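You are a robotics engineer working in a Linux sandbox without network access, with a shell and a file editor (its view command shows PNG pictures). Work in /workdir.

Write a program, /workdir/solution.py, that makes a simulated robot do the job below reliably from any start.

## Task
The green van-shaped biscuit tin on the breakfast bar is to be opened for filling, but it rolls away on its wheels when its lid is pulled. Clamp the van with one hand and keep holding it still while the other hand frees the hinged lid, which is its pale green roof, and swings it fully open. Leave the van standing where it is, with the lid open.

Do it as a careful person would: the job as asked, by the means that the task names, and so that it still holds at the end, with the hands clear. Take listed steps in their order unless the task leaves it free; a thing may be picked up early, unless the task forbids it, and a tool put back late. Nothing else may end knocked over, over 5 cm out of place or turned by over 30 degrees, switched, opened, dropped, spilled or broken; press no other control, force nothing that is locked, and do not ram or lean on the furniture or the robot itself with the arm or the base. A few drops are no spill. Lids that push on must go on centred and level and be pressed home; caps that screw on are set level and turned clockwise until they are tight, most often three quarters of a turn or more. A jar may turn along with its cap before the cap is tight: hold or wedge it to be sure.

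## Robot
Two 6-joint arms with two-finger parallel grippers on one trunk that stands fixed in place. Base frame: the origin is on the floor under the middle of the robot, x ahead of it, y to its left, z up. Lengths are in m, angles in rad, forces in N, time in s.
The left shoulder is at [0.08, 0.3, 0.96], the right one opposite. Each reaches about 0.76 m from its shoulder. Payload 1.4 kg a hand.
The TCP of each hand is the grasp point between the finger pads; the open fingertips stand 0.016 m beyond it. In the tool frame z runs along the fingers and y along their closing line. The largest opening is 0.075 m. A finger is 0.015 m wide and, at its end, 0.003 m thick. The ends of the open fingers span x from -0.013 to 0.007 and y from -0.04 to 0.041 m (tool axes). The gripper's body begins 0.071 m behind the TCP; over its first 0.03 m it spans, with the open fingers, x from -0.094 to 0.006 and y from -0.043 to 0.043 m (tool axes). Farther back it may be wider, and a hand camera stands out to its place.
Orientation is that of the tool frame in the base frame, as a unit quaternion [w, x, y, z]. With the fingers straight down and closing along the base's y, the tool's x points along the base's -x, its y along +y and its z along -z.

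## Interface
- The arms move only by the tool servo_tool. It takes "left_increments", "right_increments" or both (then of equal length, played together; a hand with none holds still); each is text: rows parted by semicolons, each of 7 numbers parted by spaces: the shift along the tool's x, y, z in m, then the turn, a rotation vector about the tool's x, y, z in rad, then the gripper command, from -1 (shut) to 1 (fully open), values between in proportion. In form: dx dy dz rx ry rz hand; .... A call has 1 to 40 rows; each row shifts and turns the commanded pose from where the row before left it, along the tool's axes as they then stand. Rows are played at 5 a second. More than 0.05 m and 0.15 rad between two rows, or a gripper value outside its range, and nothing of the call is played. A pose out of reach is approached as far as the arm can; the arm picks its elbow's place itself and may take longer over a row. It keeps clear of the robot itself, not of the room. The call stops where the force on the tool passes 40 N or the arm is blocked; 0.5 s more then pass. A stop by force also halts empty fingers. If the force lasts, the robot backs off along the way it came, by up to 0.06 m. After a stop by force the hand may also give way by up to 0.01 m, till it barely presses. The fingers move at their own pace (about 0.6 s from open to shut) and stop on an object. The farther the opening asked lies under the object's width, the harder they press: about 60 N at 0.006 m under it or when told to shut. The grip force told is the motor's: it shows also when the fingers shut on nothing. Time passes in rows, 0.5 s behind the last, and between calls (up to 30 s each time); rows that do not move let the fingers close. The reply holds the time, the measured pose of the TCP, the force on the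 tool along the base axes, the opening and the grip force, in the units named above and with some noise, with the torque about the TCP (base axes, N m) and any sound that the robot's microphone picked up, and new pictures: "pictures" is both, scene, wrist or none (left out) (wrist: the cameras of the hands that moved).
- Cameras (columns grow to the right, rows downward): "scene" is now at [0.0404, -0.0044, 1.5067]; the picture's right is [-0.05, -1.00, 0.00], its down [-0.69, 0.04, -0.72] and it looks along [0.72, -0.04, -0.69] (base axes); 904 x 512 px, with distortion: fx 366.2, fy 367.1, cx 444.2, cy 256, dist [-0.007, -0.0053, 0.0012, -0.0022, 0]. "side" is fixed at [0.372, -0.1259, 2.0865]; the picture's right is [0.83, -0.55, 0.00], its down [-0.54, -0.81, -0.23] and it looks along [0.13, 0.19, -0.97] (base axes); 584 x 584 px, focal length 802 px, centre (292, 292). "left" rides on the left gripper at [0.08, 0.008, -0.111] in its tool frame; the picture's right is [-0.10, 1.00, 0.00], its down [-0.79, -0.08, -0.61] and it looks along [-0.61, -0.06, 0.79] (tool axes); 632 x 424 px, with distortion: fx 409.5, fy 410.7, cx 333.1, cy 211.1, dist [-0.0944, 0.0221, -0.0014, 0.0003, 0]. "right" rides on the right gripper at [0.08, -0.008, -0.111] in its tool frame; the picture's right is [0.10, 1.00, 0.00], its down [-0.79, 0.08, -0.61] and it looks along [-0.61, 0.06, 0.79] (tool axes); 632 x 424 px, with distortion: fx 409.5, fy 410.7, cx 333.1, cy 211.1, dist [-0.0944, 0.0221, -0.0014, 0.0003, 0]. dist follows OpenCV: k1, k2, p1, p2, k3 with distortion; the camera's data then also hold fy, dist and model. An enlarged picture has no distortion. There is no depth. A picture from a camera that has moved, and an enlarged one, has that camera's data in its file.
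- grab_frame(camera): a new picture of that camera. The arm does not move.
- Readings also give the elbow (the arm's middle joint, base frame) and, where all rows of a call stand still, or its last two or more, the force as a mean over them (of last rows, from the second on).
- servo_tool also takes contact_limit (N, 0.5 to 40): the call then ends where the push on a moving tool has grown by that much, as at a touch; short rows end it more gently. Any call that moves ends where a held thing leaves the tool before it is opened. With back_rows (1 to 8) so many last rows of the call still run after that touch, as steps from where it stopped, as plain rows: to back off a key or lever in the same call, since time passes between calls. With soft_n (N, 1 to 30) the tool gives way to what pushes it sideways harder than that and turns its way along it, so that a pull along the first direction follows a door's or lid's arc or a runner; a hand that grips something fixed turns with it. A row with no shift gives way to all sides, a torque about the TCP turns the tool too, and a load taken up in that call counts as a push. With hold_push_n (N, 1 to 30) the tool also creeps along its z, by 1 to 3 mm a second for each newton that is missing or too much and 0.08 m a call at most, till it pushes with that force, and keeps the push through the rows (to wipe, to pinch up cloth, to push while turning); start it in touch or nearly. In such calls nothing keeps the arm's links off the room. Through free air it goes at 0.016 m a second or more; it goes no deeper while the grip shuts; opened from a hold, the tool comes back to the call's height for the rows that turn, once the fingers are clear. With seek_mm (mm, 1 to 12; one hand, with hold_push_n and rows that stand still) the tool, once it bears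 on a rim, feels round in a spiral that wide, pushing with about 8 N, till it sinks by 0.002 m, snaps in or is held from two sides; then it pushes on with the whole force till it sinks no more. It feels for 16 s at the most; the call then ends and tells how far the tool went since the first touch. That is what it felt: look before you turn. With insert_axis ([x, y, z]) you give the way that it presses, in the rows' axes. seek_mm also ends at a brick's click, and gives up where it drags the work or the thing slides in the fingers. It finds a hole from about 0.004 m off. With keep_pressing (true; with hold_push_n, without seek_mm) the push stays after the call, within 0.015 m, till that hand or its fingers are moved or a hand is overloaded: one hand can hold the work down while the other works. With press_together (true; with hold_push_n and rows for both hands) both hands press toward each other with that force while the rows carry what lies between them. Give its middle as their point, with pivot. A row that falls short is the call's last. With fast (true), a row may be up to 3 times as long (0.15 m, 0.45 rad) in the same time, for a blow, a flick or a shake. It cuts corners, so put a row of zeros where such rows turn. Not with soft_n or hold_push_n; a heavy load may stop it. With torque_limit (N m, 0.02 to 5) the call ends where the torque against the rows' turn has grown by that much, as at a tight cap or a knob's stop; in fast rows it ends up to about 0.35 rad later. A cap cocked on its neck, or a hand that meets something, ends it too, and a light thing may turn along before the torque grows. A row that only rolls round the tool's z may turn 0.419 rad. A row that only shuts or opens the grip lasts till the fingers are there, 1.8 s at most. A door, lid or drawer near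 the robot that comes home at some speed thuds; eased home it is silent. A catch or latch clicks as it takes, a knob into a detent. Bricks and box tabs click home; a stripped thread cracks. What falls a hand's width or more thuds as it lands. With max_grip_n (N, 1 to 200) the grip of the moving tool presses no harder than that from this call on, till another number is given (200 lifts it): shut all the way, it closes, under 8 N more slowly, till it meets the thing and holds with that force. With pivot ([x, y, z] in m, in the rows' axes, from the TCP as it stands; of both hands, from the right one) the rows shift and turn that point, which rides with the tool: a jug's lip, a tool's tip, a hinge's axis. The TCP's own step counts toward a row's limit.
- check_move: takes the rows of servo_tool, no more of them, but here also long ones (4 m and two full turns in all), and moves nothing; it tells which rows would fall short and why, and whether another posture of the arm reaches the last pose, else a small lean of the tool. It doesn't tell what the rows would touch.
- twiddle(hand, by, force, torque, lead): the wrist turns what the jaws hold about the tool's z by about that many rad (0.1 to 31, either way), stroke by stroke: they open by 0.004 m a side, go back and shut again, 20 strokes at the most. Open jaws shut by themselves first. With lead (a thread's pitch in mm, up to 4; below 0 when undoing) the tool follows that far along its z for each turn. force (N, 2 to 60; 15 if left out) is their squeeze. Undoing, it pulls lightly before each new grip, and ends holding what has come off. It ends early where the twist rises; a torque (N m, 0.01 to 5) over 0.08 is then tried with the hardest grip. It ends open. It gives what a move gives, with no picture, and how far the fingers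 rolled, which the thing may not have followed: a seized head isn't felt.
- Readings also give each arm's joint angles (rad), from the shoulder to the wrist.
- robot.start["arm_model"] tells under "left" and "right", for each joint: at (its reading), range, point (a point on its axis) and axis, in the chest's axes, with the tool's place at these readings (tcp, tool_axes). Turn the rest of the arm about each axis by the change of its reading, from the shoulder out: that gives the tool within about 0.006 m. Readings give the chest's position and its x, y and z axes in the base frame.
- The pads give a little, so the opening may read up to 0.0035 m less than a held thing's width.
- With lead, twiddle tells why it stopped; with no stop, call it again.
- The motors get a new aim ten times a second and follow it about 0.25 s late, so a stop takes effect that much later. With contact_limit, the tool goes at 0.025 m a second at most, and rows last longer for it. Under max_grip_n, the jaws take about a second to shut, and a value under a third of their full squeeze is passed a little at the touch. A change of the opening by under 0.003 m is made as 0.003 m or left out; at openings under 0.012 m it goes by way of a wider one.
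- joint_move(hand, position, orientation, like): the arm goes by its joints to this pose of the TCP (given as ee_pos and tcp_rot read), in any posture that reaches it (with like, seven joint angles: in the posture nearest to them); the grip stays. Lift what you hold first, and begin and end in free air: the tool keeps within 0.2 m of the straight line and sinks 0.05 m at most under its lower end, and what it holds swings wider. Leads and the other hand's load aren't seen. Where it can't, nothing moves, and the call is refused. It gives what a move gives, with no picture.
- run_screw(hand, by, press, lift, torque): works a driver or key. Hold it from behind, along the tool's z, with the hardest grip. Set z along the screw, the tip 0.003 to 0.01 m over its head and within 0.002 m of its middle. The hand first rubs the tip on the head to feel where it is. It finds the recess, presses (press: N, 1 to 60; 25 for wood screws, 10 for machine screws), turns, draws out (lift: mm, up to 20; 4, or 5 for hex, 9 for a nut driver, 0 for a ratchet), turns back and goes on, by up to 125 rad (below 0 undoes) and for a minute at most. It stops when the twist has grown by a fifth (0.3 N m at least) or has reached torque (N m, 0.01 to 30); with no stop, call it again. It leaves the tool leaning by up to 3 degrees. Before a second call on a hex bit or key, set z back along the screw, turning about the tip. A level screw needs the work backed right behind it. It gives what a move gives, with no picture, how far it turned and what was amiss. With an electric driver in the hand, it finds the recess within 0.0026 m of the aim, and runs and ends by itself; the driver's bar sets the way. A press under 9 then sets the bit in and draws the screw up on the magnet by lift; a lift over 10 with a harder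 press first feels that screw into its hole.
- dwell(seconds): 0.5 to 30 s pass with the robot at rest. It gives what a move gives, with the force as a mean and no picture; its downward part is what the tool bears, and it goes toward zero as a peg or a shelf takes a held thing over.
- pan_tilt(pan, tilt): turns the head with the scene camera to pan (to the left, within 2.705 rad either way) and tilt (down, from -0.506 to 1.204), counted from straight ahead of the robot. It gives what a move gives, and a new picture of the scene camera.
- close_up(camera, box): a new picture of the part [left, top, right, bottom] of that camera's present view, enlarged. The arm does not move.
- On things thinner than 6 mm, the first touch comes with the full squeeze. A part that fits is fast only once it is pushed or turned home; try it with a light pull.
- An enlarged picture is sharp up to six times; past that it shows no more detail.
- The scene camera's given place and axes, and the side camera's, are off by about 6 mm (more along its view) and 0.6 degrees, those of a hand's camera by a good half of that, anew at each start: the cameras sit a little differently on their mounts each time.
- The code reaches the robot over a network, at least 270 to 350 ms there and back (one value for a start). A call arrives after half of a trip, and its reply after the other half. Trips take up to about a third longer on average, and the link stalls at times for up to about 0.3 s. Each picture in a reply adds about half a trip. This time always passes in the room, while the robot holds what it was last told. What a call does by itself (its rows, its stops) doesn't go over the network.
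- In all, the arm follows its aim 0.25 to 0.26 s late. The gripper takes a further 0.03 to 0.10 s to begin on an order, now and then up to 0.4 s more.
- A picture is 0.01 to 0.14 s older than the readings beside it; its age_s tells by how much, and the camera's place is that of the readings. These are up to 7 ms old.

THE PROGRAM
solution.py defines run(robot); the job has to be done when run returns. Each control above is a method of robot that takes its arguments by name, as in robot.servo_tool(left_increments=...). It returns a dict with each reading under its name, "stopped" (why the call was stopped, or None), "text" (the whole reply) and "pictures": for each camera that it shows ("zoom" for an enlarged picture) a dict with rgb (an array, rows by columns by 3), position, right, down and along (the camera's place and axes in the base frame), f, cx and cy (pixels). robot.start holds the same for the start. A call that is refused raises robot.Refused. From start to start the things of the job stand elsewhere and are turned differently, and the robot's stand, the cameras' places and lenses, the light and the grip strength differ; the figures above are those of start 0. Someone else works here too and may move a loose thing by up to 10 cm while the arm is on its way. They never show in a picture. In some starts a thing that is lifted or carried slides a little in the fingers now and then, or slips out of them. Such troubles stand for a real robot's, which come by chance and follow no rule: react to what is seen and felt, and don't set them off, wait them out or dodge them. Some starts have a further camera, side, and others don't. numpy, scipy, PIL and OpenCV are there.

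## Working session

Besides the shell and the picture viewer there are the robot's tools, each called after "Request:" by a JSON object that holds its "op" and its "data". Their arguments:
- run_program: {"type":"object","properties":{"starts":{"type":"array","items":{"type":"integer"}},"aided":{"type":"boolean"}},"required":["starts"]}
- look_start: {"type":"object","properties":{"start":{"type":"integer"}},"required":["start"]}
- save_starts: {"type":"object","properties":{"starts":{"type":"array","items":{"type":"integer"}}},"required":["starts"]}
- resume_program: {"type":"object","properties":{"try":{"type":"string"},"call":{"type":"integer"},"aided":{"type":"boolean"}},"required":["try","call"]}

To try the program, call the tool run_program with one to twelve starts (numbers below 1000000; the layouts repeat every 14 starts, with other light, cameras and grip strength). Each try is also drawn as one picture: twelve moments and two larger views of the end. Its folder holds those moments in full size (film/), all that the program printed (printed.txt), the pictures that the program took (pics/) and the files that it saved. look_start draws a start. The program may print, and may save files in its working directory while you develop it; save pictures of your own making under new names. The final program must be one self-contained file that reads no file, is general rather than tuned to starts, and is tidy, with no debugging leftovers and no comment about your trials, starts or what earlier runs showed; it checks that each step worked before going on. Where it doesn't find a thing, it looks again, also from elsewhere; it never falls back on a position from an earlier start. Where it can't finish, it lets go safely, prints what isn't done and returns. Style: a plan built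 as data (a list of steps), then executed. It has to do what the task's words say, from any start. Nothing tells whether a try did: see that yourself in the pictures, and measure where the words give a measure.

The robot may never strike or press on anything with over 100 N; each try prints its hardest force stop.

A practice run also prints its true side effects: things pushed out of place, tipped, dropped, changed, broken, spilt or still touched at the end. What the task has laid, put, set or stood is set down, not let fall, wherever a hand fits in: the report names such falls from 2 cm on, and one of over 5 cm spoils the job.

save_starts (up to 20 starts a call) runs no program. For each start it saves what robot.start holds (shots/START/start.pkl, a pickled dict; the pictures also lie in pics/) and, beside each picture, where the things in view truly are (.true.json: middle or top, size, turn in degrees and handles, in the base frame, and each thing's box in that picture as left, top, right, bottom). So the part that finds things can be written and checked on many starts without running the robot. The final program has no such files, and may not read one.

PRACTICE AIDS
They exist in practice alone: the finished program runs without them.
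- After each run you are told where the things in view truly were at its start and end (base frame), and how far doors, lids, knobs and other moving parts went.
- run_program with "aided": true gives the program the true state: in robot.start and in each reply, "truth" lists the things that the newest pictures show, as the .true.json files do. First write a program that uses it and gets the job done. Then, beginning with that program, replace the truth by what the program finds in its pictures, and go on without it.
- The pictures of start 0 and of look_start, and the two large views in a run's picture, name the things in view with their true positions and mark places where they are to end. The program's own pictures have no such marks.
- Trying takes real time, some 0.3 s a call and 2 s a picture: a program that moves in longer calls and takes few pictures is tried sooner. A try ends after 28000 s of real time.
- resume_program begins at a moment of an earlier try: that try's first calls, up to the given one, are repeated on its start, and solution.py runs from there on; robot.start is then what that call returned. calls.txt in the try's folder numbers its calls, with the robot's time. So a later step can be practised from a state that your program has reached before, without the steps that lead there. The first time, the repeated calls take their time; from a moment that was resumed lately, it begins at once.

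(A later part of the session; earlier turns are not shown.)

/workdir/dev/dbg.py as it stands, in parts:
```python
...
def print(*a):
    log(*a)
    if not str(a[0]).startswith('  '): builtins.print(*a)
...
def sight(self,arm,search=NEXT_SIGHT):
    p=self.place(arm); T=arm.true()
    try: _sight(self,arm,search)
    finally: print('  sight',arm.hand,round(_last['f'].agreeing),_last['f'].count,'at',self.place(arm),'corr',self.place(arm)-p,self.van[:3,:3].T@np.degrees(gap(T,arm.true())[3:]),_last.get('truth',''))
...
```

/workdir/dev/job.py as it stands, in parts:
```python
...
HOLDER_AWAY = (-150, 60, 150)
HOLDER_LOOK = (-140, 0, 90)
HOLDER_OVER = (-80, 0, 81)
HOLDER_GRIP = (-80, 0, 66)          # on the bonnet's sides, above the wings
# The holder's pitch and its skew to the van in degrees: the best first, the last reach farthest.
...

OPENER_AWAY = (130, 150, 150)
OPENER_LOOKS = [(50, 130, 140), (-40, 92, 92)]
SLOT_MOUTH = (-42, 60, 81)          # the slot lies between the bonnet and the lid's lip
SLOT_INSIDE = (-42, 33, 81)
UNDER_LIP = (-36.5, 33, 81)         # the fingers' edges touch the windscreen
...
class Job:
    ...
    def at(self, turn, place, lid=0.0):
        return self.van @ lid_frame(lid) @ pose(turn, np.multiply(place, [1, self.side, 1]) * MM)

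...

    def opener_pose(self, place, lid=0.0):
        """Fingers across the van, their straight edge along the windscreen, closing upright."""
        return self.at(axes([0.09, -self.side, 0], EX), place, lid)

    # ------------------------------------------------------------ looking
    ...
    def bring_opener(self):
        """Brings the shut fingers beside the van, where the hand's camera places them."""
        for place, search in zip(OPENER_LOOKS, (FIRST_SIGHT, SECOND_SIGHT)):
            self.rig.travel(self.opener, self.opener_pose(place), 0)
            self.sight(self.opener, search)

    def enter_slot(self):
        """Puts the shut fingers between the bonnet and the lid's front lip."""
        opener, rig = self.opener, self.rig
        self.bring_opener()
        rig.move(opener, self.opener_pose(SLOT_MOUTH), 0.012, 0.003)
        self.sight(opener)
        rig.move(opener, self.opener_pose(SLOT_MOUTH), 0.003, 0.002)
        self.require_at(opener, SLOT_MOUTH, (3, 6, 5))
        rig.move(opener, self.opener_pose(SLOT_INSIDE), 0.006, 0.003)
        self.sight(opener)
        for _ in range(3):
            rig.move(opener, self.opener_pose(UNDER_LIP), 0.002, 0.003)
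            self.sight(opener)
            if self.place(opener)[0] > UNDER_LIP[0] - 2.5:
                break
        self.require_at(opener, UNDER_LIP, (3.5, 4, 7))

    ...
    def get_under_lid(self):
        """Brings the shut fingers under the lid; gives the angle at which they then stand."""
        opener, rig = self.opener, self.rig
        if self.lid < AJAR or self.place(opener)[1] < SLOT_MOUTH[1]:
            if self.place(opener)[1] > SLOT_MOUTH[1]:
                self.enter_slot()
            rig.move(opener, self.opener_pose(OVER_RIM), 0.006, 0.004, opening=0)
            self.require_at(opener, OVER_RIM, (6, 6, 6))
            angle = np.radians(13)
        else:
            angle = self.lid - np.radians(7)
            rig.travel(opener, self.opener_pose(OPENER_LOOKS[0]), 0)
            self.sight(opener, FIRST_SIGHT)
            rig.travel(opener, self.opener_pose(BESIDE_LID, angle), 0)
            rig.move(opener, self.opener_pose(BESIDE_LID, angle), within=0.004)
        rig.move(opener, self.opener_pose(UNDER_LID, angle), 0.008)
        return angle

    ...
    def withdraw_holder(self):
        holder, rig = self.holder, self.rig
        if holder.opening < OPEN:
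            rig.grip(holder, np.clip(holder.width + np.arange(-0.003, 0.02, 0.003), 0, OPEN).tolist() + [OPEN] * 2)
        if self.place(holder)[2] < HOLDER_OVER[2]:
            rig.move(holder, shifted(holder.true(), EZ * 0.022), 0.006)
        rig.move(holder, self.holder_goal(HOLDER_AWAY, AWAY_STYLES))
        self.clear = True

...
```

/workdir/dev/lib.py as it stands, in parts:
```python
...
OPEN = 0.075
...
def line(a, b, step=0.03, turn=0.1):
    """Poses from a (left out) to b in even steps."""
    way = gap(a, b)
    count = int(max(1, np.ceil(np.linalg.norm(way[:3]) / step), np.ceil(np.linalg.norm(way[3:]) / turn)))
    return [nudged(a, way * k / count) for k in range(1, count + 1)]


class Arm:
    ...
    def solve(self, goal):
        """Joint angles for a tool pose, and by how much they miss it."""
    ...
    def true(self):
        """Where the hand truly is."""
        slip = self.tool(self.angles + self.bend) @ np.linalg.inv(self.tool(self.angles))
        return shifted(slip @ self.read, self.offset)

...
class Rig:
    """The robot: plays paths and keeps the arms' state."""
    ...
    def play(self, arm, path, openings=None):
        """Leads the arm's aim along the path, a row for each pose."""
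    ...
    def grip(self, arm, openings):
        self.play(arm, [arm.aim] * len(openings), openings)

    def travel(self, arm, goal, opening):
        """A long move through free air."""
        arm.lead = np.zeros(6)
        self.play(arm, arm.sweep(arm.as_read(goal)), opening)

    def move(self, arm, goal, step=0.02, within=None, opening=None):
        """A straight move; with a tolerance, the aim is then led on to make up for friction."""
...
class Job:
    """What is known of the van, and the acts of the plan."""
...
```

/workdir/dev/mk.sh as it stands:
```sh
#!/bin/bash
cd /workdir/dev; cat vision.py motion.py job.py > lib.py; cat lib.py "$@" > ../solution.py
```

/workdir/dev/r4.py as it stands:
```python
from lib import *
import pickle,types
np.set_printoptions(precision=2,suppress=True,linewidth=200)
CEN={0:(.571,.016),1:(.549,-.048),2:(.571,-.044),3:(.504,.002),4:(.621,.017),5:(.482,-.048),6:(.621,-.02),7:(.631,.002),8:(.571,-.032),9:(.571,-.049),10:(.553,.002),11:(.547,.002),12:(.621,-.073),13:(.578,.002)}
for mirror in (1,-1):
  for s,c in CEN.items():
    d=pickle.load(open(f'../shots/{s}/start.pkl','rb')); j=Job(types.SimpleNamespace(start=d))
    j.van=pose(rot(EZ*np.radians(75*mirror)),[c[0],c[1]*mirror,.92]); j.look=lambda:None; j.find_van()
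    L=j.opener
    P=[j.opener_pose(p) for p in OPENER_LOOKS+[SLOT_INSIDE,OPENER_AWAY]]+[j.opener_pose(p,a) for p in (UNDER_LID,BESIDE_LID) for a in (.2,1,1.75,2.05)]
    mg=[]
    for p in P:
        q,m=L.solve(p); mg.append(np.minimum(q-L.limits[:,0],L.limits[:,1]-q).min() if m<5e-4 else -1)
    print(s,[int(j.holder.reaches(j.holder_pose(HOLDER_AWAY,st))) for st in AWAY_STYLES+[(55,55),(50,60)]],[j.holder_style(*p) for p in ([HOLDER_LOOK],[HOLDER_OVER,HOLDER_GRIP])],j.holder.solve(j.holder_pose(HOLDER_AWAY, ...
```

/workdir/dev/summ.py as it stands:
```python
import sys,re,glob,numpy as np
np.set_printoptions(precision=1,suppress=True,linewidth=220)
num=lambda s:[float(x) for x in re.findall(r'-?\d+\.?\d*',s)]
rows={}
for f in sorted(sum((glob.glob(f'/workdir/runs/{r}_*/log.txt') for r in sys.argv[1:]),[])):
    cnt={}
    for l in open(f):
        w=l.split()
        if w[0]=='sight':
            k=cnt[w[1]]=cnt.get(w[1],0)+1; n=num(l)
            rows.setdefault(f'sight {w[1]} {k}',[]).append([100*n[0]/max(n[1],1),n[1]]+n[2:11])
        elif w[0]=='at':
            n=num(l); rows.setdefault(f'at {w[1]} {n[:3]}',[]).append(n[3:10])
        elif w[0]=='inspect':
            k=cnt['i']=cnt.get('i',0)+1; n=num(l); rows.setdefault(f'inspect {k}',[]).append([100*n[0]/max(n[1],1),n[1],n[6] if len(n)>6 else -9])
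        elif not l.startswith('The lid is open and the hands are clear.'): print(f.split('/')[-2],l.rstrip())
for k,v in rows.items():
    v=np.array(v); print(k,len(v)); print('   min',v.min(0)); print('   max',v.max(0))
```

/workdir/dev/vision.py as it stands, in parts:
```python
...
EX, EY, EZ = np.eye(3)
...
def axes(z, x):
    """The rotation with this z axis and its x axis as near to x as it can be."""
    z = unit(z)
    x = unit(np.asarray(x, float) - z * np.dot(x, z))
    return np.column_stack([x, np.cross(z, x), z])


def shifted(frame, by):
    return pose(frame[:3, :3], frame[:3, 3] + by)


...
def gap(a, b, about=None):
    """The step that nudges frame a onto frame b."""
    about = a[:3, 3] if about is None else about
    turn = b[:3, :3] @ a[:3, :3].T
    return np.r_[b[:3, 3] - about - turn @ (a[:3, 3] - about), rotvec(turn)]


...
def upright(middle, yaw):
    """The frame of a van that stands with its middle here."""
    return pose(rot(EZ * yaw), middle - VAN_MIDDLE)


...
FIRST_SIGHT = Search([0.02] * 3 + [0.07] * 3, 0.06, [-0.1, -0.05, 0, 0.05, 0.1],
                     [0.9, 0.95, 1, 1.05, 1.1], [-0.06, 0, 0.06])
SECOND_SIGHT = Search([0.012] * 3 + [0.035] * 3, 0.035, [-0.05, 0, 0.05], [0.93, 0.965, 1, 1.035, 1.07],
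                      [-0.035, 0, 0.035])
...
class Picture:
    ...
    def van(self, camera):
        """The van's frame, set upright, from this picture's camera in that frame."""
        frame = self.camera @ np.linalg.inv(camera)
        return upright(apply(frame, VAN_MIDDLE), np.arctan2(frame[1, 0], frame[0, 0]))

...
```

```bash
cd /workdir/dev; python3 - <<'E'
j=open('job.py').read()
j=j.replace("""HOLDER_LOOK = (-140, 0, 90)
HOLDER_OVER = (-80, 0, 81)
HOLDER_GRIP = (-80, 0, 66) ""","""HOLDER_LOOK = (-140, 0, 90)
HOLDER_OVER = (-80, 0, 83)
HOLDER_GRIP = (-80, 0, 64) """)
j=j.replace("""OPENER_AWAY = (130, 150, 150)
OPENER_LOOKS = [(50, 130, 140), (-40, 92, 92)]
""","""OPENER_AWAY = (130, 150, 150)
OPENER_ABOVE = (70, 125, 165)       # with the fingers dipped, so that flank and roof show together
OPENER_LOOK = (-40, 92, 92)
""")
j=j.replace('''    def opener_pose(self, place, lid=0.0):
        """Fingers across the van, their straight edge along the windscreen, closing upright."""
        return self.at(axes([0.09, -self.side, 0], EX), place, lid)
''','''    def opener_pose(self, place, lid=0.0, dip=0.0):
        """Fingers across the van, their straight edge along the windscreen, closing upright."""
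        return self.at(axes([0.09, -self.side, -dip], EX), place, lid)
''')
j=j.replace('''        """Brings the shut fingers beside the van, where the hand's camera places them."""
        for place, search in zip(OPENER_LOOKS, (FIRST_SIGHT, SECOND_SIGHT)):
            self.rig.travel(self.opener, self.opener_pose(place), 0)
            self.sight(self.opener, search)
''','''        """Brings the shut fingers over the van's flank, where the hand's camera places them."""
        self.rig.travel(self.opener, self.opener_pose(OPENER_ABOVE, dip=0.55), 0)
        self.sight(self.opener, FIRST_SIGHT)
''')
j=j.replace("""        self.bring_opener()
        rig.move(opener, self.opener_pose(SLOT_MOUTH), 0.012""","""        self.bring_opener()
        rig.travel(opener, self.opener_pose(OPENER_LOOK), 0)
        self.sight(opener, SECOND_SIGHT)
        rig.move(opener, self.opener_pose(SLOT_MOUTH), 0.012""")
j=j.replace("""            rig.travel(opener, self.opener_pose(OPENER_LOOKS[0]), 0)
            self.sight(opener, FIRST_SIGHT)
""","""            self.bring_opener()
""")
j=j.replace("""        if holder.opening < OPEN:
            rig.grip(""","""        if holder.opening < OPEN:
            rig.play(holder, line(holder.aim, shifted(holder.aim, EZ * 0.005), 0.003))
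            rig.grip(""")
j=j.replace("shifted(holder.true(), EZ * 0.022), 0.006)","shifted(holder.true(), EZ * 0.045), 0.006)")
open('job.py','w').write(j)
E
./mk.sh dbg.py; python3 - <<'E'
import os; os.chdir('/workdir/dev')
import sys; sys.path.insert(0,'.')
src=open('r4.py').read().split("    P=[")[0]
exec(src+"""    P=[j.opener_pose(OPENER_ABOVE,dip=.55),j.opener_pose(OPENER_LOOK)]
    out=[]
    for p in P:
        q,m=L.solve(p); out.append((q,round(float(np.minimum(q-L.limits[:,0],L.limits[:,1]-q).min()),2) if m<5e-4 else -1))
    if mirror==1: print(s,out)
""")
E
```

```text
0 [(array([ 0.67, -0.03,  1.93,  0.23,  2.  , -1.36]), 0.7), (array([ 0.92,  0.49,  2.11, -1.04,  2.32, -1.57]), 0.49)]
1 [(array([ 0.85,  0.08,  1.79,  0.3 ,  2.15, -1.25]), 0.81), (array([ 1.05,  0.61,  1.91, -0.95,  2.45, -1.57]), 0.49)]
2 [(array([ 0.8 ,  0.13,  1.75,  0.29,  2.11, -1.28]), 0.78), (array([ 1.  ,  0.63,  1.87, -0.93,  2.4 , -1.57]), 0.49)]
3 [(array([ 0.85, -0.17,  2.04,  0.32,  2.16, -1.24]), 0.82), (array([ 1.08,  0.43,  2.23, -1.08,  2.48, -1.57]), 0.45)]
4 [(array([ 0.58,  0.12,  1.77,  0.21,  1.93, -1.41]), 0.65), (array([ 0.82,  0.58,  1.96, -0.97,  2.22, -1.57]), 0.49)]
5 [(array([ 1.01, -0.06,  1.92,  0.39,  2.28, -1.12]), 0.83), (array([ 1.19,  0.53,  2.06, -1.01,  2.59, -1.57]), 0.49)]
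6 [(array([ 0.66,  0.2 ,  1.67,  0.25,  2.  , -1.36]), 0.7), (array([ 0.88,  0.66,  1.82, -0.91,  2.28, -1.57]), 0.49)]
7 [(array([ 0.6 ,  0.18,  1.7 ,  0.23,  1.94, -1.4 ]), 0.66), (array([ 0.83,  0.63,  1.87, -0.93,  2.23, -1.57]), 0.49)]
8 [(array([ 0.77,  0.1 ,  1.79,  0.27,  2.09, -1.3 ]), 0.76), (array([ 0.98,  0.6 ,  1.92, -0.95,  2.38, -1.57]), 0.49)]
9 [(array([ 0.81,  0.14,  1.74,  0.29,  2.12, -1.27]), 0.78), (array([ 1.  ,  0.64,  1.85, -0.92,  2.4 , -1.57]), 0.49)]
10 [(array([ 0.74, -0.04,  1.94,  0.25,  2.06, -1.32]), 0.74), (array([ 0.97,  0.5 ,  2.11, -1.04,  2.37, -1.57]), 0.49)]
11 [(array([ 0.75, -0.06,  1.95,  0.26,  2.07, -1.31]), 0.75), (array([ 0.99,  0.49,  2.13, -1.04,  2.39, -1.57]), 0.49)]
12 [(array([ 0.76,  0.34,  1.49,  0.32,  2.08, -1.3 ]), 0.76), (array([ 0.95,  0.79,  1.57, -0.8 ,  2.34, -1.57]), 0.49)]
13 [(array([ 0.69,  0.03,  1.87,  0.24,  2.02, -1.35]), 0.71), (array([ 0.92,  0.54,  2.04, -1.01,  2.32, -1.57]), 0.49)]
```

Request:
{"op": "run_program", "data": {"starts": [46,47,48,49,50,51,52,53,54,55,56,57]}}

```text
start 46: the program ran to its end; ended at 107 s after 60 calls; force stops 0; side effects: none; picture: runs/016_start46/film.png
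truly, at the start (base frame, m): van-shaped biscuit tin middle [0.621, 0.017, 0.977], turned 75.0 degrees; biscuit tin lid middle [0.629, 0.05, 1.021], turned to -0.0 degrees (shut 0.0, open 110.0); front van wheels middle [0.602, -0.051, 0.941], turned to 0.0 degrees (shut 0.0, open 360.0); rear van wheels middle [0.637, 0.079, 0.941], turned to 0.0 degrees (shut 0.0, open 360.0); left bar cupboard left door middle [0.395, 0.267, 0.491], turned to 0.0 degrees (shut 0.0, open 90.0); left bar cupboard right door middle [0.395, -0.119, 0.491], turned to 0.0 degrees (shut 0.0, open 90.0)
truly, at the end (base frame, m): van-shaped biscuit tin middle [0.618, 0.018, 0.977], turned 74.0 degrees; biscuit tin lid middle [0.653, 0.14, 1.081], turned to 109.3 degrees (shut 0.0, open 110.0); front van wheels middle [0.598, -0.049, 0.941], turned to 6.4 degrees (shut 0.0, open 360.0); rear van wheels middle [0.635, 0.079, 0.941], turned to 5.9 degrees (shut 0.0, open 360.0)
truly, parts that move: biscuit tin lid turns from 0 (shut) to 110 (open) degrees: -0 at the start, -0 to 110 on the way, 109.3 at the end; front van wheels turns from 0 (shut) to 360 (open) degrees: 0 at the start, 0 to 8 on the way, 6.4 at the end; rear van wheels turns from 0 (shut) to 360 (open) degrees: 0 at the start, 0 to 8.1 on the way, 5.9 at the end; left bar cupboard left door turns from 0 (shut) to 90 (open) degrees: 0 at the start, 0 to 0 on the way, 0 at the end; left bar cupboard right door turns from 0 (shut) to 90 (open) degrees: 0 at the start, 0 to 0 on the way, 0 at the end
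The lid is open and the hands are clear.

start 47: the program ran to its end; ended at 99 s after 53 calls; force stops 0; side effects: none; picture: runs/016_start47/film.png
truly, at the start (base frame, m): van-shaped biscuit tin middle [0.482, -0.048, 0.977], turned 75.0 degrees; biscuit tin lid middle [0.49, -0.015, 1.021], turned to -0.0 degrees (shut 0.0, open 110.0); front van wheels middle [0.463, -0.116, 0.941], turned to -0.0 degrees (shut 0.0, open 360.0); rear van wheels middle [0.498, 0.014, 0.941], turned to -0.0 degrees (shut 0.0, open 360.0); left bar cupboard left door middle [0.445, 0.267, 0.491], turned to 0.0 degrees (shut 0.0, open 90.0)
truly, at the end (base frame, m): van-shaped biscuit tin middle [0.482, -0.047, 0.977], turned 75.0 degrees; biscuit tin lid middle [0.515, 0.077, 1.081], turned to 110.0 degrees (shut 0.0, open 110.0); front van wheels middle [0.464, -0.115, 0.941], turned to 2.7 degrees (shut 0.0, open 360.0); rear van wheels middle [0.498, 0.015, 0.941], turned to 3.3 degrees (shut 0.0, open 360.0); ballpoint pen middle [0.499, -0.582, 0.924], turned -130.0 degrees
truly, parts that move: biscuit tin lid turns from 0 (shut) to 110 (open) degrees: -0 at the start, -0 to 110 on the way, 110 at the end; front van wheels turns from 0 (shut) to 360 (open) degrees: -0 at the start, -0 to 2.7 on the way, 2.7 at the end; rear van wheels turns from 0 (shut) to 360 (open) degrees: -0 at the start, -0 to 3.4 on the way, 3.3 at the end; left bar cupboard left door turns from 0 (shut) to 90 (open) degrees: 0 at the start, 0 to 0 on the way, 0 at the end
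The lid is open and the hands are clear.

start 48: the program ran to its end; ended at 103 s after 58 calls; force stops 0; side effects: none; picture: runs/016_start48/film.png
truly, at the start (base frame, m): van-shaped biscuit tin middle [0.621, -0.02, 0.977], turned 75.0 degrees; biscuit tin lid middle [0.629, 0.013, 1.021], turned to -0.0 degrees (shut 0.0, open 110.0); front van wheels middle [0.602, -0.088, 0.941], turned to -0.0 degrees (shut 0.0, open 360.0); left bar cupboard left door middle [0.395, 0.367, 0.491], turned to 0.0 degrees (shut 0.0, open 90.0); rear van wheels middle [0.637, 0.042, 0.941], turned to -0.0 degrees (shut 0.0, open 360.0); right bar cupboard left door middle [0.395, -0.405, 0.491], turned to 0.0 degrees (shut 0.0, open 90.0)
truly, at the end (base frame, m): van-shaped biscuit tin middle [0.617, -0.017, 0.977], turned 75.0 degrees; biscuit tin lid middle [0.65, 0.106, 1.081], turned to 109.4 degrees (shut 0.0, open 110.0); front van wheels middle [0.599, -0.084, 0.941], turned to 8.2 degrees (shut 0.0, open 360.0); rear van wheels middle [0.634, 0.045, 0.941], turned to 12.2 degrees (shut 0.0, open 360.0)
truly, parts that move: biscuit tin lid turns from 0 (shut) to 110 (open) degrees: -0 at the start, -0 to 110 on the way, 109.4 at the end; front van wheels turns from 0 (shut) to 360 (open) degrees: -0 at the start, -0 to 8.3 on the way, 8.2 at the end; left bar cupboard left door turns from 0 (shut) to 90 (open) degrees: 0 at the start, 0 to 0 on the way, 0 at the end; rear van wheels turns from 0 (shut) to 360 (open) degrees: -0 at the start, -0 to 12.2 on the way, 12.2 at the end; right bar cupboard left door turns from 0 (shut) to 90 (open) degrees: 0 at the start, 0 to 0 on the way, 0 at the end
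The lid is open and the hands are clear.

start 49: the program ran to its end; ended at 100 s after 53 calls; force stops 0; side effects: none; picture: runs/016_start49/film.png
truly, at the start (base frame, m): van-shaped biscuit tin middle [0.631, 0.002, 0.977], turned 75.0 degrees; biscuit tin lid middle [0.639, 0.035, 1.021], turned to -0.0 degrees (shut 0.0, open 110.0); ballpoint pen middle [0.399, -0.532, 0.924], turned -130.0 degrees; rear van wheels middle [0.647, 0.064, 0.941], turned to 0.0 degrees (shut 0.0, open 360.0)
truly, at the end (base frame, m): van-shaped biscuit tin middle [0.628, 0.001, 0.977], turned 75.0 degrees; biscuit tin lid middle [0.661, 0.124, 1.081], turned to 110.0 degrees (shut 0.0, open 110.0); front van wheels middle [0.609, -0.067, 0.941], turned to -0.0 degrees (shut 0.0, open 360.0); rear van wheels middle [0.645, 0.062, 0.941], turned to 3.0 degrees (shut 0.0, open 360.0); ballpoint pen middle [0.399, -0.532, 0.924], turned -130.0 degrees
truly, parts that move: biscuit tin lid turns from 0 (shut) to 110 (open) degrees: -0 at the start, -0 to 110 on the way, 110 at the end; rear van wheels turns from 0 (shut) to 360 (open) degrees: 0 at the start, 0 to 7 on the way, 3 at the end; front van wheels turns from 0 (shut) to 360 (open) degrees: 0 at the start, 0 to 6.2 on the way, -0 at the end
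The lid is open and the hands are clear.

start 50: the program ran to its end; ended at 101 s after 59 calls; force stops 0; side effects: none; picture: runs/016_start50/film.png
truly, at the start (base frame, m): van-shaped biscuit tin middle [0.571, -0.032, 0.977], turned 75.0 degrees; biscuit tin lid middle [0.579, 0.001, 1.021], turned to -0.0 degrees (shut 0.0, open 110.0); ballpoint pen middle [0.399, -0.682, 0.924], turned -130.0 degrees; rear van wheels middle [0.587, 0.03, 0.941], turned to 0.0 degrees (shut 0.0, open 360.0)
truly, at the end (base frame, m): van-shaped biscuit tin middle [0.569, -0.03, 0.977], turned 75.0 degrees; biscuit tin lid middle [0.602, 0.093, 1.081], turned to 109.9 degrees (shut 0.0, open 110.0); front van wheels middle [0.552, -0.098, 0.941], turned to 5.2 degrees (shut 0.0, open 360.0); rear van wheels middle [0.586, 0.032, 0.941], turned to 5.3 degrees (shut 0.0, open 360.0)
truly, parts that move: biscuit tin lid turns from 0 (shut) to 110 (open) degrees: -0 at the start, -0 to 110 on the way, 109.9 at the end; rear van wheels turns from 0 (shut) to 360 (open) degrees: 0 at the start, 0 to 5.4 on the way, 5.3 at the end; front van wheels turns from 0 (shut) to 360 (open) degrees: 0 at the start, 0 to 5.6 on the way, 5.2 at the end
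The lid is open and the hands are clear.

start 51: the program ran to its end; ended at 96 s after 50 calls; force stops 0; side effects: none; picture: runs/016_start51/film.png
truly, at the start (base frame, m): van-shaped biscuit tin middle [0.571, -0.049, 0.977], turned 75.0 degrees; biscuit tin lid middle [0.579, -0.016, 1.021], turned to -0.0 degrees (shut 0.0, open 110.0); ballpoint pen middle [0.399, -0.782, 0.924], turned -130.0 degrees; rear van wheels middle [0.587, 0.013, 0.941], turned to 0.0 degrees (shut 0.0, open 360.0)
truly, at the end (base frame, m): van-shaped biscuit tin middle [0.57, -0.048, 0.977], turned 75.0 degrees; biscuit tin lid middle [0.603, 0.075, 1.081], turned to 110.0 degrees (shut 0.0, open 110.0); front van wheels middle [0.552, -0.116, 0.941], turned to 2.9 degrees (shut 0.0, open 360.0); rear van wheels middle [0.587, 0.014, 0.941], turned to 2.8 degrees (shut 0.0, open 360.0)
truly, parts that move: biscuit tin lid turns from 0 (shut) to 110 (open) degrees: -0 at the start, -0 to 110 on the way, 110 at the end; rear van wheels turns from 0 (shut) to 360 (open) degrees: 0 at the start, 0 to 3 on the way, 2.8 at the end; front van wheels turns from 0 (shut) to 360 (open) degrees: 0 at the start, 0 to 3 on the way, 2.9 at the end
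The lid is open and the hands are clear.

start 52: the program ran to its end; ended at 92 s after 51 calls; force stops 0; side effects: none; picture: runs/016_start52/film.png
truly, at the start (base frame, m): van-shaped biscuit tin middle [0.553, 0.002, 0.977], turned 75.0 degrees; biscuit tin lid middle [0.561, 0.035, 1.021], turned to -0.0 degrees (shut 0.0, open 110.0); front van wheels middle [0.534, -0.066, 0.941], turned to 0.0 degrees (shut 0.0, open 360.0); ballpoint pen middle [0.449, -0.532, 0.924], turned -130.0 degrees; rear van wheels middle [0.569, 0.064, 0.941], turned to 0.0 degrees (shut 0.0, open 360.0); left bar cupboard left door middle [0.395, 0.317, 0.491], turned to 0.0 degrees (shut 0.0, open 90.0); left bar cupboard right door middle [0.395, -0.069, 0.491], turned to 0.0 degrees (shut 0.0, open 90.0)
truly, at the end (base frame, m): van-shaped biscuit tin middle [0.553, 0.003, 0.977], turned 75.0 degrees; biscuit tin lid middle [0.586, 0.126, 1.081], turned to 110.0 degrees (shut 0.0, open 110.0); front van wheels middle [0.535, -0.065, 0.941], turned to 2.5 degrees (shut 0.0, open 360.0); rear van wheels middle [0.569, 0.065, 0.941], turned to 2.8 degrees (shut 0.0, open 360.0); ballpoint pen middle [0.449, -0.532, 0.924], turned -130.0 degrees
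truly, parts that move: biscuit tin lid turns from 0 (shut) to 110 (open) degrees: -0 at the start, -0 to 110 on the way, 110 at the end; front van wheels turns from 0 (shut) to 360 (open) degrees: 0 at the start, 0 to 2.5 on the way, 2.5 at the end; rear van wheels turns from 0 (shut) to 360 (open) degrees: 0 at the start, 0 to 2.9 on the way, 2.8 at the end; left bar cupboard left door turns from 0 (shut) to 90 (open) degrees: 0 at the start, 0 to 0 on the way, 0 at the end; left bar cupboard right door turns from 0 (shut) to 90 (open) degrees: 0 at the start, 0 to 0 on the way, 0 at the end
The lid is open and the hands are clear.

start 53: the program ran to its end; ended at 100 s after 57 calls; force stops 0; side effects: none; picture: runs/016_start53/film.png
truly, at the start (base frame, m): van-shaped biscuit tin middle [0.547, 0.002, 0.977], turned 75.0 degrees; biscuit tin lid middle [0.555, 0.035, 1.021], turned to -0.0 degrees (shut 0.0, open 110.0); front van wheels middle [0.528, -0.066, 0.941], turned to -0.0 degrees (shut 0.0, open 360.0); ballpoint pen middle [0.449, -0.532, 0.924], turned -130.0 degrees; rear van wheels middle [0.563, 0.064, 0.941], turned to -0.0 degrees (shut 0.0, open 360.0); left bar cupboard left door middle [0.395, 0.317, 0.491], turned to 0.0 degrees (shut 0.0, open 90.0); left bar cupboard right door middle [0.395, -0.069, 0.491], turned to 0.0 degrees (shut 0.0, open 90.0)
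truly, at the end (base frame, m): van-shaped biscuit tin middle [0.547, 0.004, 0.977], turned 75.0 degrees; biscuit tin lid middle [0.58, 0.128, 1.081], turned to 110.0 degrees (shut 0.0, open 110.0); front van wheels middle [0.529, -0.063, 0.941], turned to 5.1 degrees (shut 0.0, open 360.0); rear van wheels middle [0.564, 0.066, 0.941], turned to 5.8 degrees (shut 0.0, open 360.0); ballpoint pen middle [0.449, -0.532, 0.924], turned -130.0 degrees
truly, parts that move: biscuit tin lid turns from 0 (shut) to 110 (open) degrees: -0 at the start, -0 to 110 on the way, 110 at the end; front van wheels turns from 0 (shut) to 360 (open) degrees: -0 at the start, -0 to 5.1 on the way, 5.1 at the end; rear van wheels turns from 0 (shut) to 360 (open) degrees: -0 at the start, -0 to 5.8 on the way, 5.8 at the end; left bar cupboard left door turns from 0 (shut) to 90 (open) degrees: 0 at the start, 0 to 0 on the way, 0 at the end; left bar cupboard right door turns from 0 (shut) to 90 (open) degrees: 0 at the start, 0 to 0 on the way, 0 at the end
The lid is open and the hands are clear.

start 54: the program ran to its end; ended at 94 s after 52 calls; force stops 0; side effects: none; picture: runs/016_start54/film.png
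truly, at the start (base frame, m): van-shaped biscuit tin middle [0.621, -0.073, 0.977], turned 75.0 degrees; biscuit tin lid middle [0.629, -0.04, 1.021], turned to -0.0 degrees (shut 0.0, open 110.0); front van wheels middle [0.602, -0.141, 0.941], turned to -0.0 degrees (shut 0.0, open 360.0); rear van wheels middle [0.637, -0.011, 0.941], turned to -0.0 degrees (shut 0.0, open 360.0); left bar cupboard left door middle [0.395, 0.367, 0.491], turned to 0.0 degrees (shut 0.0, open 90.0); right bar cupboard left door middle [0.395, -0.405, 0.491], turned to 0.0 degrees (shut 0.0, open 90.0)
truly, at the end (base frame, m): van-shaped biscuit tin middle [0.618, -0.073, 0.977], turned 75.0 degrees; biscuit tin lid middle [0.652, 0.05, 1.081], turned to 109.9 degrees (shut 0.0, open 110.0); front van wheels middle [0.6, -0.141, 0.941], turned to -0.8 degrees (shut 0.0, open 360.0); rear van wheels middle [0.635, -0.012, 0.941], turned to -1.1 degrees (shut 0.0, open 360.0); ballpoint pen middle [0.449, -0.482, 0.924], turned -130.0 degrees
truly, parts that move: biscuit tin lid turns from 0 (shut) to 110 (open) degrees: -0 at the start, -0 to 110 on the way, 109.9 at the end; front van wheels turns from 0 (shut) to 360 (open) degrees: -0 at the start, -0.8 to 1.6 on the way, -0.8 at the end; rear van wheels turns from 0 (shut) to 360 (open) degrees: -0 at the start, -3.4 to 2.7 on the way, -1.1 at the end; left bar cupboard left door turns from 0 (shut) to 90 (open) degrees: 0 at the start, 0 to 0 on the way, 0 at the end; right bar cupboard left door turns from 0 (shut) to 90 (open) degrees: 0 at the start, 0 to 0 on the way, 0 at the end
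The lid is open and the hands are clear.

start 55: the program ran to its end; ended at 94 s after 52 calls; force stops 0; side effects: none; picture: runs/016_start55/film.png
truly, at the start (base frame, m): van-shaped biscuit tin middle [0.578, 0.002, 0.977], turned 75.0 degrees; biscuit tin lid middle [0.586, 0.035, 1.021], turned to -0.0 degrees (shut 0.0, open 110.0); front van wheels middle [0.559, -0.066, 0.941], turned to 0.0 degrees (shut 0.0, open 360.0); rear van wheels middle [0.594, 0.064, 0.941], turned to 0.0 degrees (shut 0.0, open 360.0); left bar cupboard left door middle [0.395, 0.317, 0.491], turned to 0.0 degrees (shut 0.0, open 90.0); left bar cupboard right door middle [0.395, -0.069, 0.491], turned to 0.0 degrees (shut 0.0, open 90.0)
truly, at the end (base frame, m): van-shaped biscuit tin middle [0.577, 0.003, 0.977], turned 75.0 degrees; biscuit tin lid middle [0.611, 0.126, 1.081], turned to 110.0 degrees (shut 0.0, open 110.0); front van wheels middle [0.559, -0.065, 0.941], turned to 3.5 degrees (shut 0.0, open 360.0); rear van wheels middle [0.594, 0.064, 0.941], turned to 2.1 degrees (shut 0.0, open 360.0)
truly, parts that move: biscuit tin lid turns from 0 (shut) to 110 (open) degrees: -0 at the start, -0 to 110 on the way, 110 at the end; front van wheels turns from 0 (shut) to 360 (open) degrees: 0 at the start, 0 to 3.5 on the way, 3.5 at the end; rear van wheels turns from 0 (shut) to 360 (open) degrees: 0 at the start, 0 to 3.4 on the way, 2.1 at the end; left bar cupboard left door turns from 0 (shut) to 90 (open) degrees: 0 at the start, 0 to 0 on the way, 0 at the end; left bar cupboard right door turns from 0 (shut) to 90 (open) degrees: 0 at the start, 0 to 0 on the way, 0 at the end
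The lid is open and the hands are clear.

start 56: the program ran to its end; ended at 98 s after 54 calls; force stops 0; side effects: none; picture: runs/016_start56/film.png
truly, at the start (base frame, m): van-shaped biscuit tin middle [0.571, 0.016, 0.977], turned 75.0 degrees; biscuit tin lid middle [0.579, 0.049, 1.021], turned to -0.0 degrees (shut 0.0, open 110.0); ballpoint pen middle [0.399, -0.482, 0.924], turned -130.0 degrees; rear van wheels middle [0.587, 0.078, 0.941], turned to 0.0 degrees (shut 0.0, open 360.0); front van wheels middle [0.552, -0.052, 0.941], turned to 0.0 degrees (shut 0.0, open 360.0)
truly, at the end (base frame, m): van-shaped biscuit tin middle [0.573, 0.015, 0.977], turned 75.0 degrees; biscuit tin lid middle [0.607, 0.139, 1.081], turned to 110.0 degrees (shut 0.0, open 110.0); front van wheels middle [0.554, -0.052, 0.941], turned to 2.4 degrees (shut 0.0, open 360.0); rear van wheels middle [0.59, 0.077, 0.941], turned to 2.5 degrees (shut 0.0, open 360.0); ballpoint pen middle [0.399, -0.482, 0.924], turned -130.0 degrees
truly, parts that move: biscuit tin lid turns from 0 (shut) to 110 (open) degrees: -0 at the start, -0 to 110 on the way, 110 at the end; rear van wheels turns from 0 (shut) to 360 (open) degrees: 0 at the start, 0 to 2.8 on the way, 2.5 at the end; front van wheels turns from 0 (shut) to 360 (open) degrees: 0 at the start, -0.4 to 2.5 on the way, 2.4 at the end
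The lid is open and the hands are clear.

start 57: the program ran to its end; ended at 99 s after 54 calls; force stops 0; side effects: none; picture: runs/016_start57/film.png
truly, at the start (base frame, m): van-shaped biscuit tin middle [0.549, -0.048, 0.977], turned 75.0 degrees; biscuit tin lid middle [0.557, -0.015, 1.021], turned to -0.0 degrees (shut 0.0, open 110.0); front van wheels middle [0.53, -0.116, 0.941], turned to -0.0 degrees (shut 0.0, open 360.0); ballpoint pen middle [0.499, -0.582, 0.924], turned -130.0 degrees; rear van wheels middle [0.565, 0.014, 0.941], turned to -0.0 degrees (shut 0.0, open 360.0); left bar cupboard left door middle [0.445, 0.267, 0.491], turned to 0.0 degrees (shut 0.0, open 90.0)
truly, at the end (base frame, m): van-shaped biscuit tin middle [0.549, -0.047, 0.977], turned 75.0 degrees; biscuit tin lid middle [0.582, 0.077, 1.081], turned to 110.0 degrees (shut 0.0, open 110.0); front van wheels middle [0.531, -0.114, 0.941], turned to 3.9 degrees (shut 0.0, open 360.0); rear van wheels middle [0.565, 0.015, 0.941], turned to 4.2 degrees (shut 0.0, open 360.0); ballpoint pen middle [0.499, -0.582, 0.924], turned -130.0 degrees
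truly, parts that move: biscuit tin lid turns from 0 (shut) to 110 (open) degrees: -0 at the start, -0 to 110 on the way, 110 at the end; front van wheels turns from 0 (shut) to 360 (open) degrees: -0 at the start, -0 to 4.2 on the way, 3.9 at the end; rear van wheels turns from 0 (shut) to 360 (open) degrees: -0 at the start, -0 to 4.4 on the way, 4.2 at the end; left bar cupboard left door turns from 0 (shut) to 90 (open) degrees: 0 at the start, 0 to 0 on the way, 0 at the end
The lid is open and the hands are clear.
```

```bash
cd /workdir/runs; python3 ../dev/summ.py 016; for d in 016_*; do echo $d $(grep 'at right' $d/log.txt | cut -c24-) $(grep 'inspect' $d/log.txt | sed -n '2,6p'| sed 's/.*array(//; s/t None//; s/lid.*//'); done
```

```text
inspect 1 12
   min [ 88.8 185.    0. ]
   max [ 95.4 194.    0. ]
inspect 2 12
   min [ 89.4 185.    0. ]
   max [ 93.8 194.    0. ]
sight right 1 12
   min [  83.7  249.  -169.5   48.7  131.9  -17.6   -9.9  -18.2   -2.6   -1.9   -4.9]
   max [  92.9  356.  -151.3   67.8  158.3    1.5    7.2    8.4    5.9    5.3    4.8]
sight right 2 12
   min [  86.8  163.  -141.1   -0.8   88.    -0.3   -1.8   -2.3   -0.8   -0.4   -0.1]
   max [  92.8  168.  -136.8    2.4   92.7    2.5    0.    -0.6    0.2    0.3    0.5]
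sight right 3 12
   min [ 88.6 147.  -83.2  -3.3  81.2  -2.   -3.   -1.4  -0.2  -0.1  -0.6]
   max [ 94.  157.  -80.6   1.3  85.4  -1.   -0.    0.1   0.2   0.3  -0.1]
at right [-80.0, 0.0, 64.0] 12
   min [-0.5 -1.2 -2.  -0.1 -1.  -7.4 29.6]
   max [ 0.5  1.7  2.   2.5  2.8  7.1 30.3]
inspect 3 12
   min [ 88.4 185.    0. ]
   max [ 91.6 194.    0. ]
sight left 1 12
   min [ 96.7 183.   63.5 111.5 154.9  -7.6 -15.6 -14.5  -2.8  -3.7  -2.5]
   max [100.  243.   81.8 136.4 177.   11.3  10.7   7.9   3.7   2.2   2.4]
sight left 2 12
   min [ 94.   75.  -42.9  88.8  93.6  -2.2  -1.8  -4.   -1.4  -0.2  -1. ]
   max [100.   83.  -34.7  95.6  98.8   2.6   4.9  -0.1   1.4   0.9  -0.3]
sight left 3 12
   min [ 96.2  77.  -46.1  58.3  80.4  -4.1  -1.4  -1.3  -1.   -0.2  -0.3]
   max [100.   85.  -44.2  64.7  83.9  -1.5   3.    2.    1.2   0.3   0.3]
at left [-42.0, 60.0, 81.0] 12
   min [-1.4 -1.  -2.6 -0.5 -2.1 -7.  -0.3]
   max [0.1 1.2 1.9 1.5 0.7 6.3 0.3]
sight left 4 12
   min [ 92.9  80.  -44.2  31.   79.2  -1.6  -2.2  -0.3  -0.7  -0.4  -0.1]
   max [ 98.9  87.  -39.9  36.7  83.8   1.    1.7   0.8   1.8   0.1   0.5]
sight left 5 12
   min [ 91.4  77.  -38.4  30.   75.7  -0.9  -1.4  -1.3  -0.4  -0.4  -0.1]
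   max [ 98.7  87.  -37.7  32.8  82.2   0.3   0.3  -0.    1.5   0.1   0.5]
at left [-36.5, 33.0, 81.0] 12
   min [-1.9 -3.  -5.3  0.2 -2.2 -5.8 -0.2]
   max [-1.2 -0.2  1.2  3.4  0.7  8.3  1.4]
inspect 4 12
   min [ 73.2 185.    6.5]
   max [ 82.2 194.    9. ]
at left [-37.0, 32.0, 108.0] 12
   min [-1.1 -1.1 -3.4  0.9 -1.1  6.7 -0.1]
   max [ 1.   0.6  0.4  3.5  0.7 11.9  0.5]
inspect 5 12
   min [ 86.6 185.  110.5]
   max [ 91.9 197.  111. ]
inspect 6 12
   min [ 80.4 212.  109.5]
   max [ 94. 222. 111.]
016_start46 miss [-0.5 0.7 2. ] lead [0.7 2.8 7.1] pitch 30.0 [628.1, 9.7, 917.5]), 74.3) [628.5, 12.5, 917.3]), 73.7) [627.6, 12. , 918.5]), 73.4) [626.3, 12.3, 919.6]), 73.5) [622.9, 10.7, 919.8]), 73.2)
016_start47 miss [ 0.3 -0.9 0.7] lead [ 0.4 0.3 -4.9] pitch 30.0 [478.1, -50.1, 916.7]), 74.5) [478.5, -50.1, 916.6]), 74.9) [479. , -49.5, 916.3]), 74.9) [478.2, -49. , 917.7]), 74.9) [477.3, -48.9, 918.8]), 74.8)
016_start48 miss [-0.3 1.7 -1. ] lead [-0.1 1.9 5.6] pitch 30.1 [632.7, -32.1, 913.3]), 74.7) [633.3, -29.3, 913.2]), 74.0) [632.6, -28.8, 913.4]), 73.9) [631.6, -28.6, 913.9]), 74.0) [628.1, -28.9, 914.5]), 74.7)
016_start49 miss [-0. 0.4 0.5] lead [0.4 1.2 0. ] pitch 30.0 [631.8, 2.9, 916. ]), 75.0) [631.8, 4.9, 916.1]), 74.6) [632.7, 5. , 915.5]), 74.6) [630.4, 5.2, 917.8]), 74.3) [626.9, 1.4, 918.4]), 74.6)
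016_start50 miss [-0.3 0.2 -2. ] lead [ 2.5 0.9 -1.8] pitch 30.1 [566.4, -40.1, 922.3]), 74.6) [566.5, -39.6, 922.1]), 74.5) [566.4, -38.6, 922.4]), 74.6) [564.3, -38. , 924.9]), 74.6) [563.4, -38.3, 924.6]), 74.7)
016_start51 miss [-0.5 -1.2 -0.3] lead [ 0.5 -0.5 -4.6] pitch 30.1 [582.5, -51.7, 923.8]), 75.2) [582.5, -51.6, 923.8]), 75.2) [582.5, -51.3, 924.2]), 75.2) [582.3, -50.7, 924.3]), 75.2) [581.7, -50.8, 924.2]), 75.3)
016_start52 miss [ 0.3 -0.6 1.1] lead [ 1. -1. -5.6] pitch 29.9 [547.5, 0.2, 916.9]), 75.1) [548. , 0.3, 916.8]), 75.5) [548.2, 0.5, 917.3]), 75.3) [547.2, 0.9, 918.3]), 75.4) [545.6, 1. , 919.2]), 75.0)
016_start53 miss [-0. -0.3 -1.6] lead [ 2. 0.2 -4.4] pitch 30.1 [549.3, 7.2, 909.5]), 74.7) [550.4, 8.1, 909.4]), 75.1) [550.5, 8.7, 909.5]), 75.1) [548.7, 8.9, 911.7]), 75.0) [548. , 9.3, 911.6]), 74.4)
016_start54 miss [ 0.4 -0.7 -0.7] lead [ 1. 1. -0.5] pitch 29.6 [621.6, -74.3, 918.5]), 75.1) [621.3, -73.5, 918.6]), 74.7) [621.7, -73.5, 918.3]), 74.6) [619.8, -73. , 920.2]), 74.6) [618. , -74.4, 920. ]), 74.5)
016_start55 miss [ 0.2 0.4 -1.4] lead [ 0.9 0.4 -6.8] pitch 30.3 [577.5, 6.2, 920.8]), 75.0) [577.7, 6.5, 920.6]), 74.9) [577.7, 6.7, 921.5]), 74.7) [576.3, 7. , 922.9]), 74.5) [575.4, 6.5, 922.7]), 74.5)
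016_start56 miss [ 0.5 -0.6 -1. ] lead [ 0.8 0.1 -7.4] pitch 29.9 [579. , 19.7, 916.4]), 74.7) [579.1, 19.8, 916.4]), 74.7) [581.8, 18.3, 916.5]), 74.3) [580. , 19.2, 918.4]), 74.3) [579.5, 19.1, 918.3]), 74.4)
016_start57 miss [ 0.3 -1.1 0.2] lead [ 0.7 -0.2 -5. ] pitch 29.9 [546.9, -58.5, 917.3]), 74.2) [547.9, -57.9, 917.3]), 74.7) [548.1, -57.3, 917. ]), 74.7) [546.5, -57.1, 918.9]), 74.5) [545. , -57.1, 920. ]), 74.2)
```

```bash
cd /workdir/dev; cat > dbg2.py <<'E'
_play=Rig.play; _init=Job.__init__
def init(self,robot): _init(self,robot); _last['job']=self
Job.__init__=init
def play(self,arm,path,openings=None):
    _play(self,arm,path,openings); j=_last['job']
    if j.van is not None and arm is j.holder and not j.clear:
        r=self.robot.grab_frame(camera='right'); t=[x for x in r.get('truth',[]) if x['name'].startswith('van')]
        print('    play',len(path),'at',j.place(arm),'aim-read',j.van[:3,:3].T@gap(arm.read,arm.aim)[:3]*1e3,'w %.1f'%(arm.width*1e3),'elbow %.2f'%arm.angles[2],'short %.1f'%(arm.solve(arm.aim)[1]*1e3),t and (t[0]['centre'],t[0]['yaw']))
Rig.play=play
E
./mk.sh dbg.py dbg2.py
```

```text
(no output)
```

Request:
{"op": "run_program", "data": {"starts": [46,48], "aided": true}}

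```text
start 46: the program ran to its end; ended at 105 s after 68 calls; force stops 0; side effects: none; picture: runs/017_start46/film.png
truly, at the start (base frame, m): van-shaped biscuit tin middle [0.621, 0.017, 0.977], turned 75.0 degrees; biscuit tin lid middle [0.629, 0.05, 1.021], turned to -0.0 degrees (shut 0.0, open 110.0); front van wheels middle [0.602, -0.051, 0.941], turned to 0.0 degrees (shut 0.0, open 360.0); rear van wheels middle [0.637, 0.079, 0.941], turned to 0.0 degrees (shut 0.0, open 360.0); left bar cupboard left door middle [0.395, 0.267, 0.491], turned to 0.0 degrees (shut 0.0, open 90.0); left bar cupboard right door middle [0.395, -0.119, 0.491], turned to 0.0 degrees (shut 0.0, open 90.0)
truly, at the end (base frame, m): van-shaped biscuit tin middle [0.616, 0.019, 0.977], turned 75.0 degrees; biscuit tin lid middle [0.65, 0.142, 1.081], turned to 109.7 degrees (shut 0.0, open 110.0); front van wheels middle [0.597, -0.048, 0.941], turned to 6.5 degrees (shut 0.0, open 360.0); rear van wheels middle [0.633, 0.081, 0.941], turned to 4.2 degrees (shut 0.0, open 360.0)
truly, parts that move: biscuit tin lid turns from 0 (shut) to 110 (open) degrees: -0 at the start, -0 to 110 on the way, 109.7 at the end; front van wheels turns from 0 (shut) to 360 (open) degrees: 0 at the start, 0 to 7.6 on the way, 6.5 at the end; rear van wheels turns from 0 (shut) to 360 (open) degrees: 0 at the start, 0 to 8.6 on the way, 4.2 at the end; left bar cupboard left door turns from 0 (shut) to 90 (open) degrees: 0 at the start, 0 to 0 on the way, 0 at the end; left bar cupboard right door turns from 0 (shut) to 90 (open) degrees: 0 at the start, 0 to 0 on the way, 0 at the end
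The lid is open and the hands are clear.

start 48: the program ran to its end; ended at 105 s after 67 calls; force stops 0; side effects: none; picture: runs/017_start48/film.png
truly, at the start (base frame, m): van-shaped biscuit tin middle [0.621, -0.02, 0.977], turned 75.0 degrees; biscuit tin lid middle [0.629, 0.013, 1.021], turned to -0.0 degrees (shut 0.0, open 110.0); front van wheels middle [0.602, -0.088, 0.941], turned to -0.0 degrees (shut 0.0, open 360.0); left bar cupboard left door middle [0.395, 0.367, 0.491], turned to 0.0 degrees (shut 0.0, open 90.0); rear van wheels middle [0.637, 0.042, 0.941], turned to -0.0 degrees (shut 0.0, open 360.0); right bar cupboard left door middle [0.395, -0.405, 0.491], turned to 0.0 degrees (shut 0.0, open 90.0)
truly, at the end (base frame, m): van-shaped biscuit tin middle [0.62, -0.019, 0.977], turned 75.0 degrees; biscuit tin lid middle [0.653, 0.104, 1.081], turned to 109.9 degrees (shut 0.0, open 110.0); front van wheels middle [0.601, -0.087, 0.941], turned to 5.2 degrees (shut 0.0, open 360.0); rear van wheels middle [0.636, 0.043, 0.941], turned to 9.9 degrees (shut 0.0, open 360.0)
truly, parts that move: biscuit tin lid turns from 0 (shut) to 110 (open) degrees: -0 at the start, -0 to 110 on the way, 109.9 at the end; front van wheels turns from 0 (shut) to 360 (open) degrees: -0 at the start, -0 to 6.9 on the way, 5.2 at the end; left bar cupboard left door turns from 0 (shut) to 90 (open) degrees: 0 at the start, 0 to 0 on the way, 0 at the end; rear van wheels turns from 0 (shut) to 360 (open) degrees: -0 at the start, -0 to 9.9 on the way, 9.9 at the end; right bar cupboard left door turns from 0 (shut) to 90 (open) degrees: 0 at the start, 0 to 0 on the way, 0 at the end
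The lid is open and the hands are clear.
```

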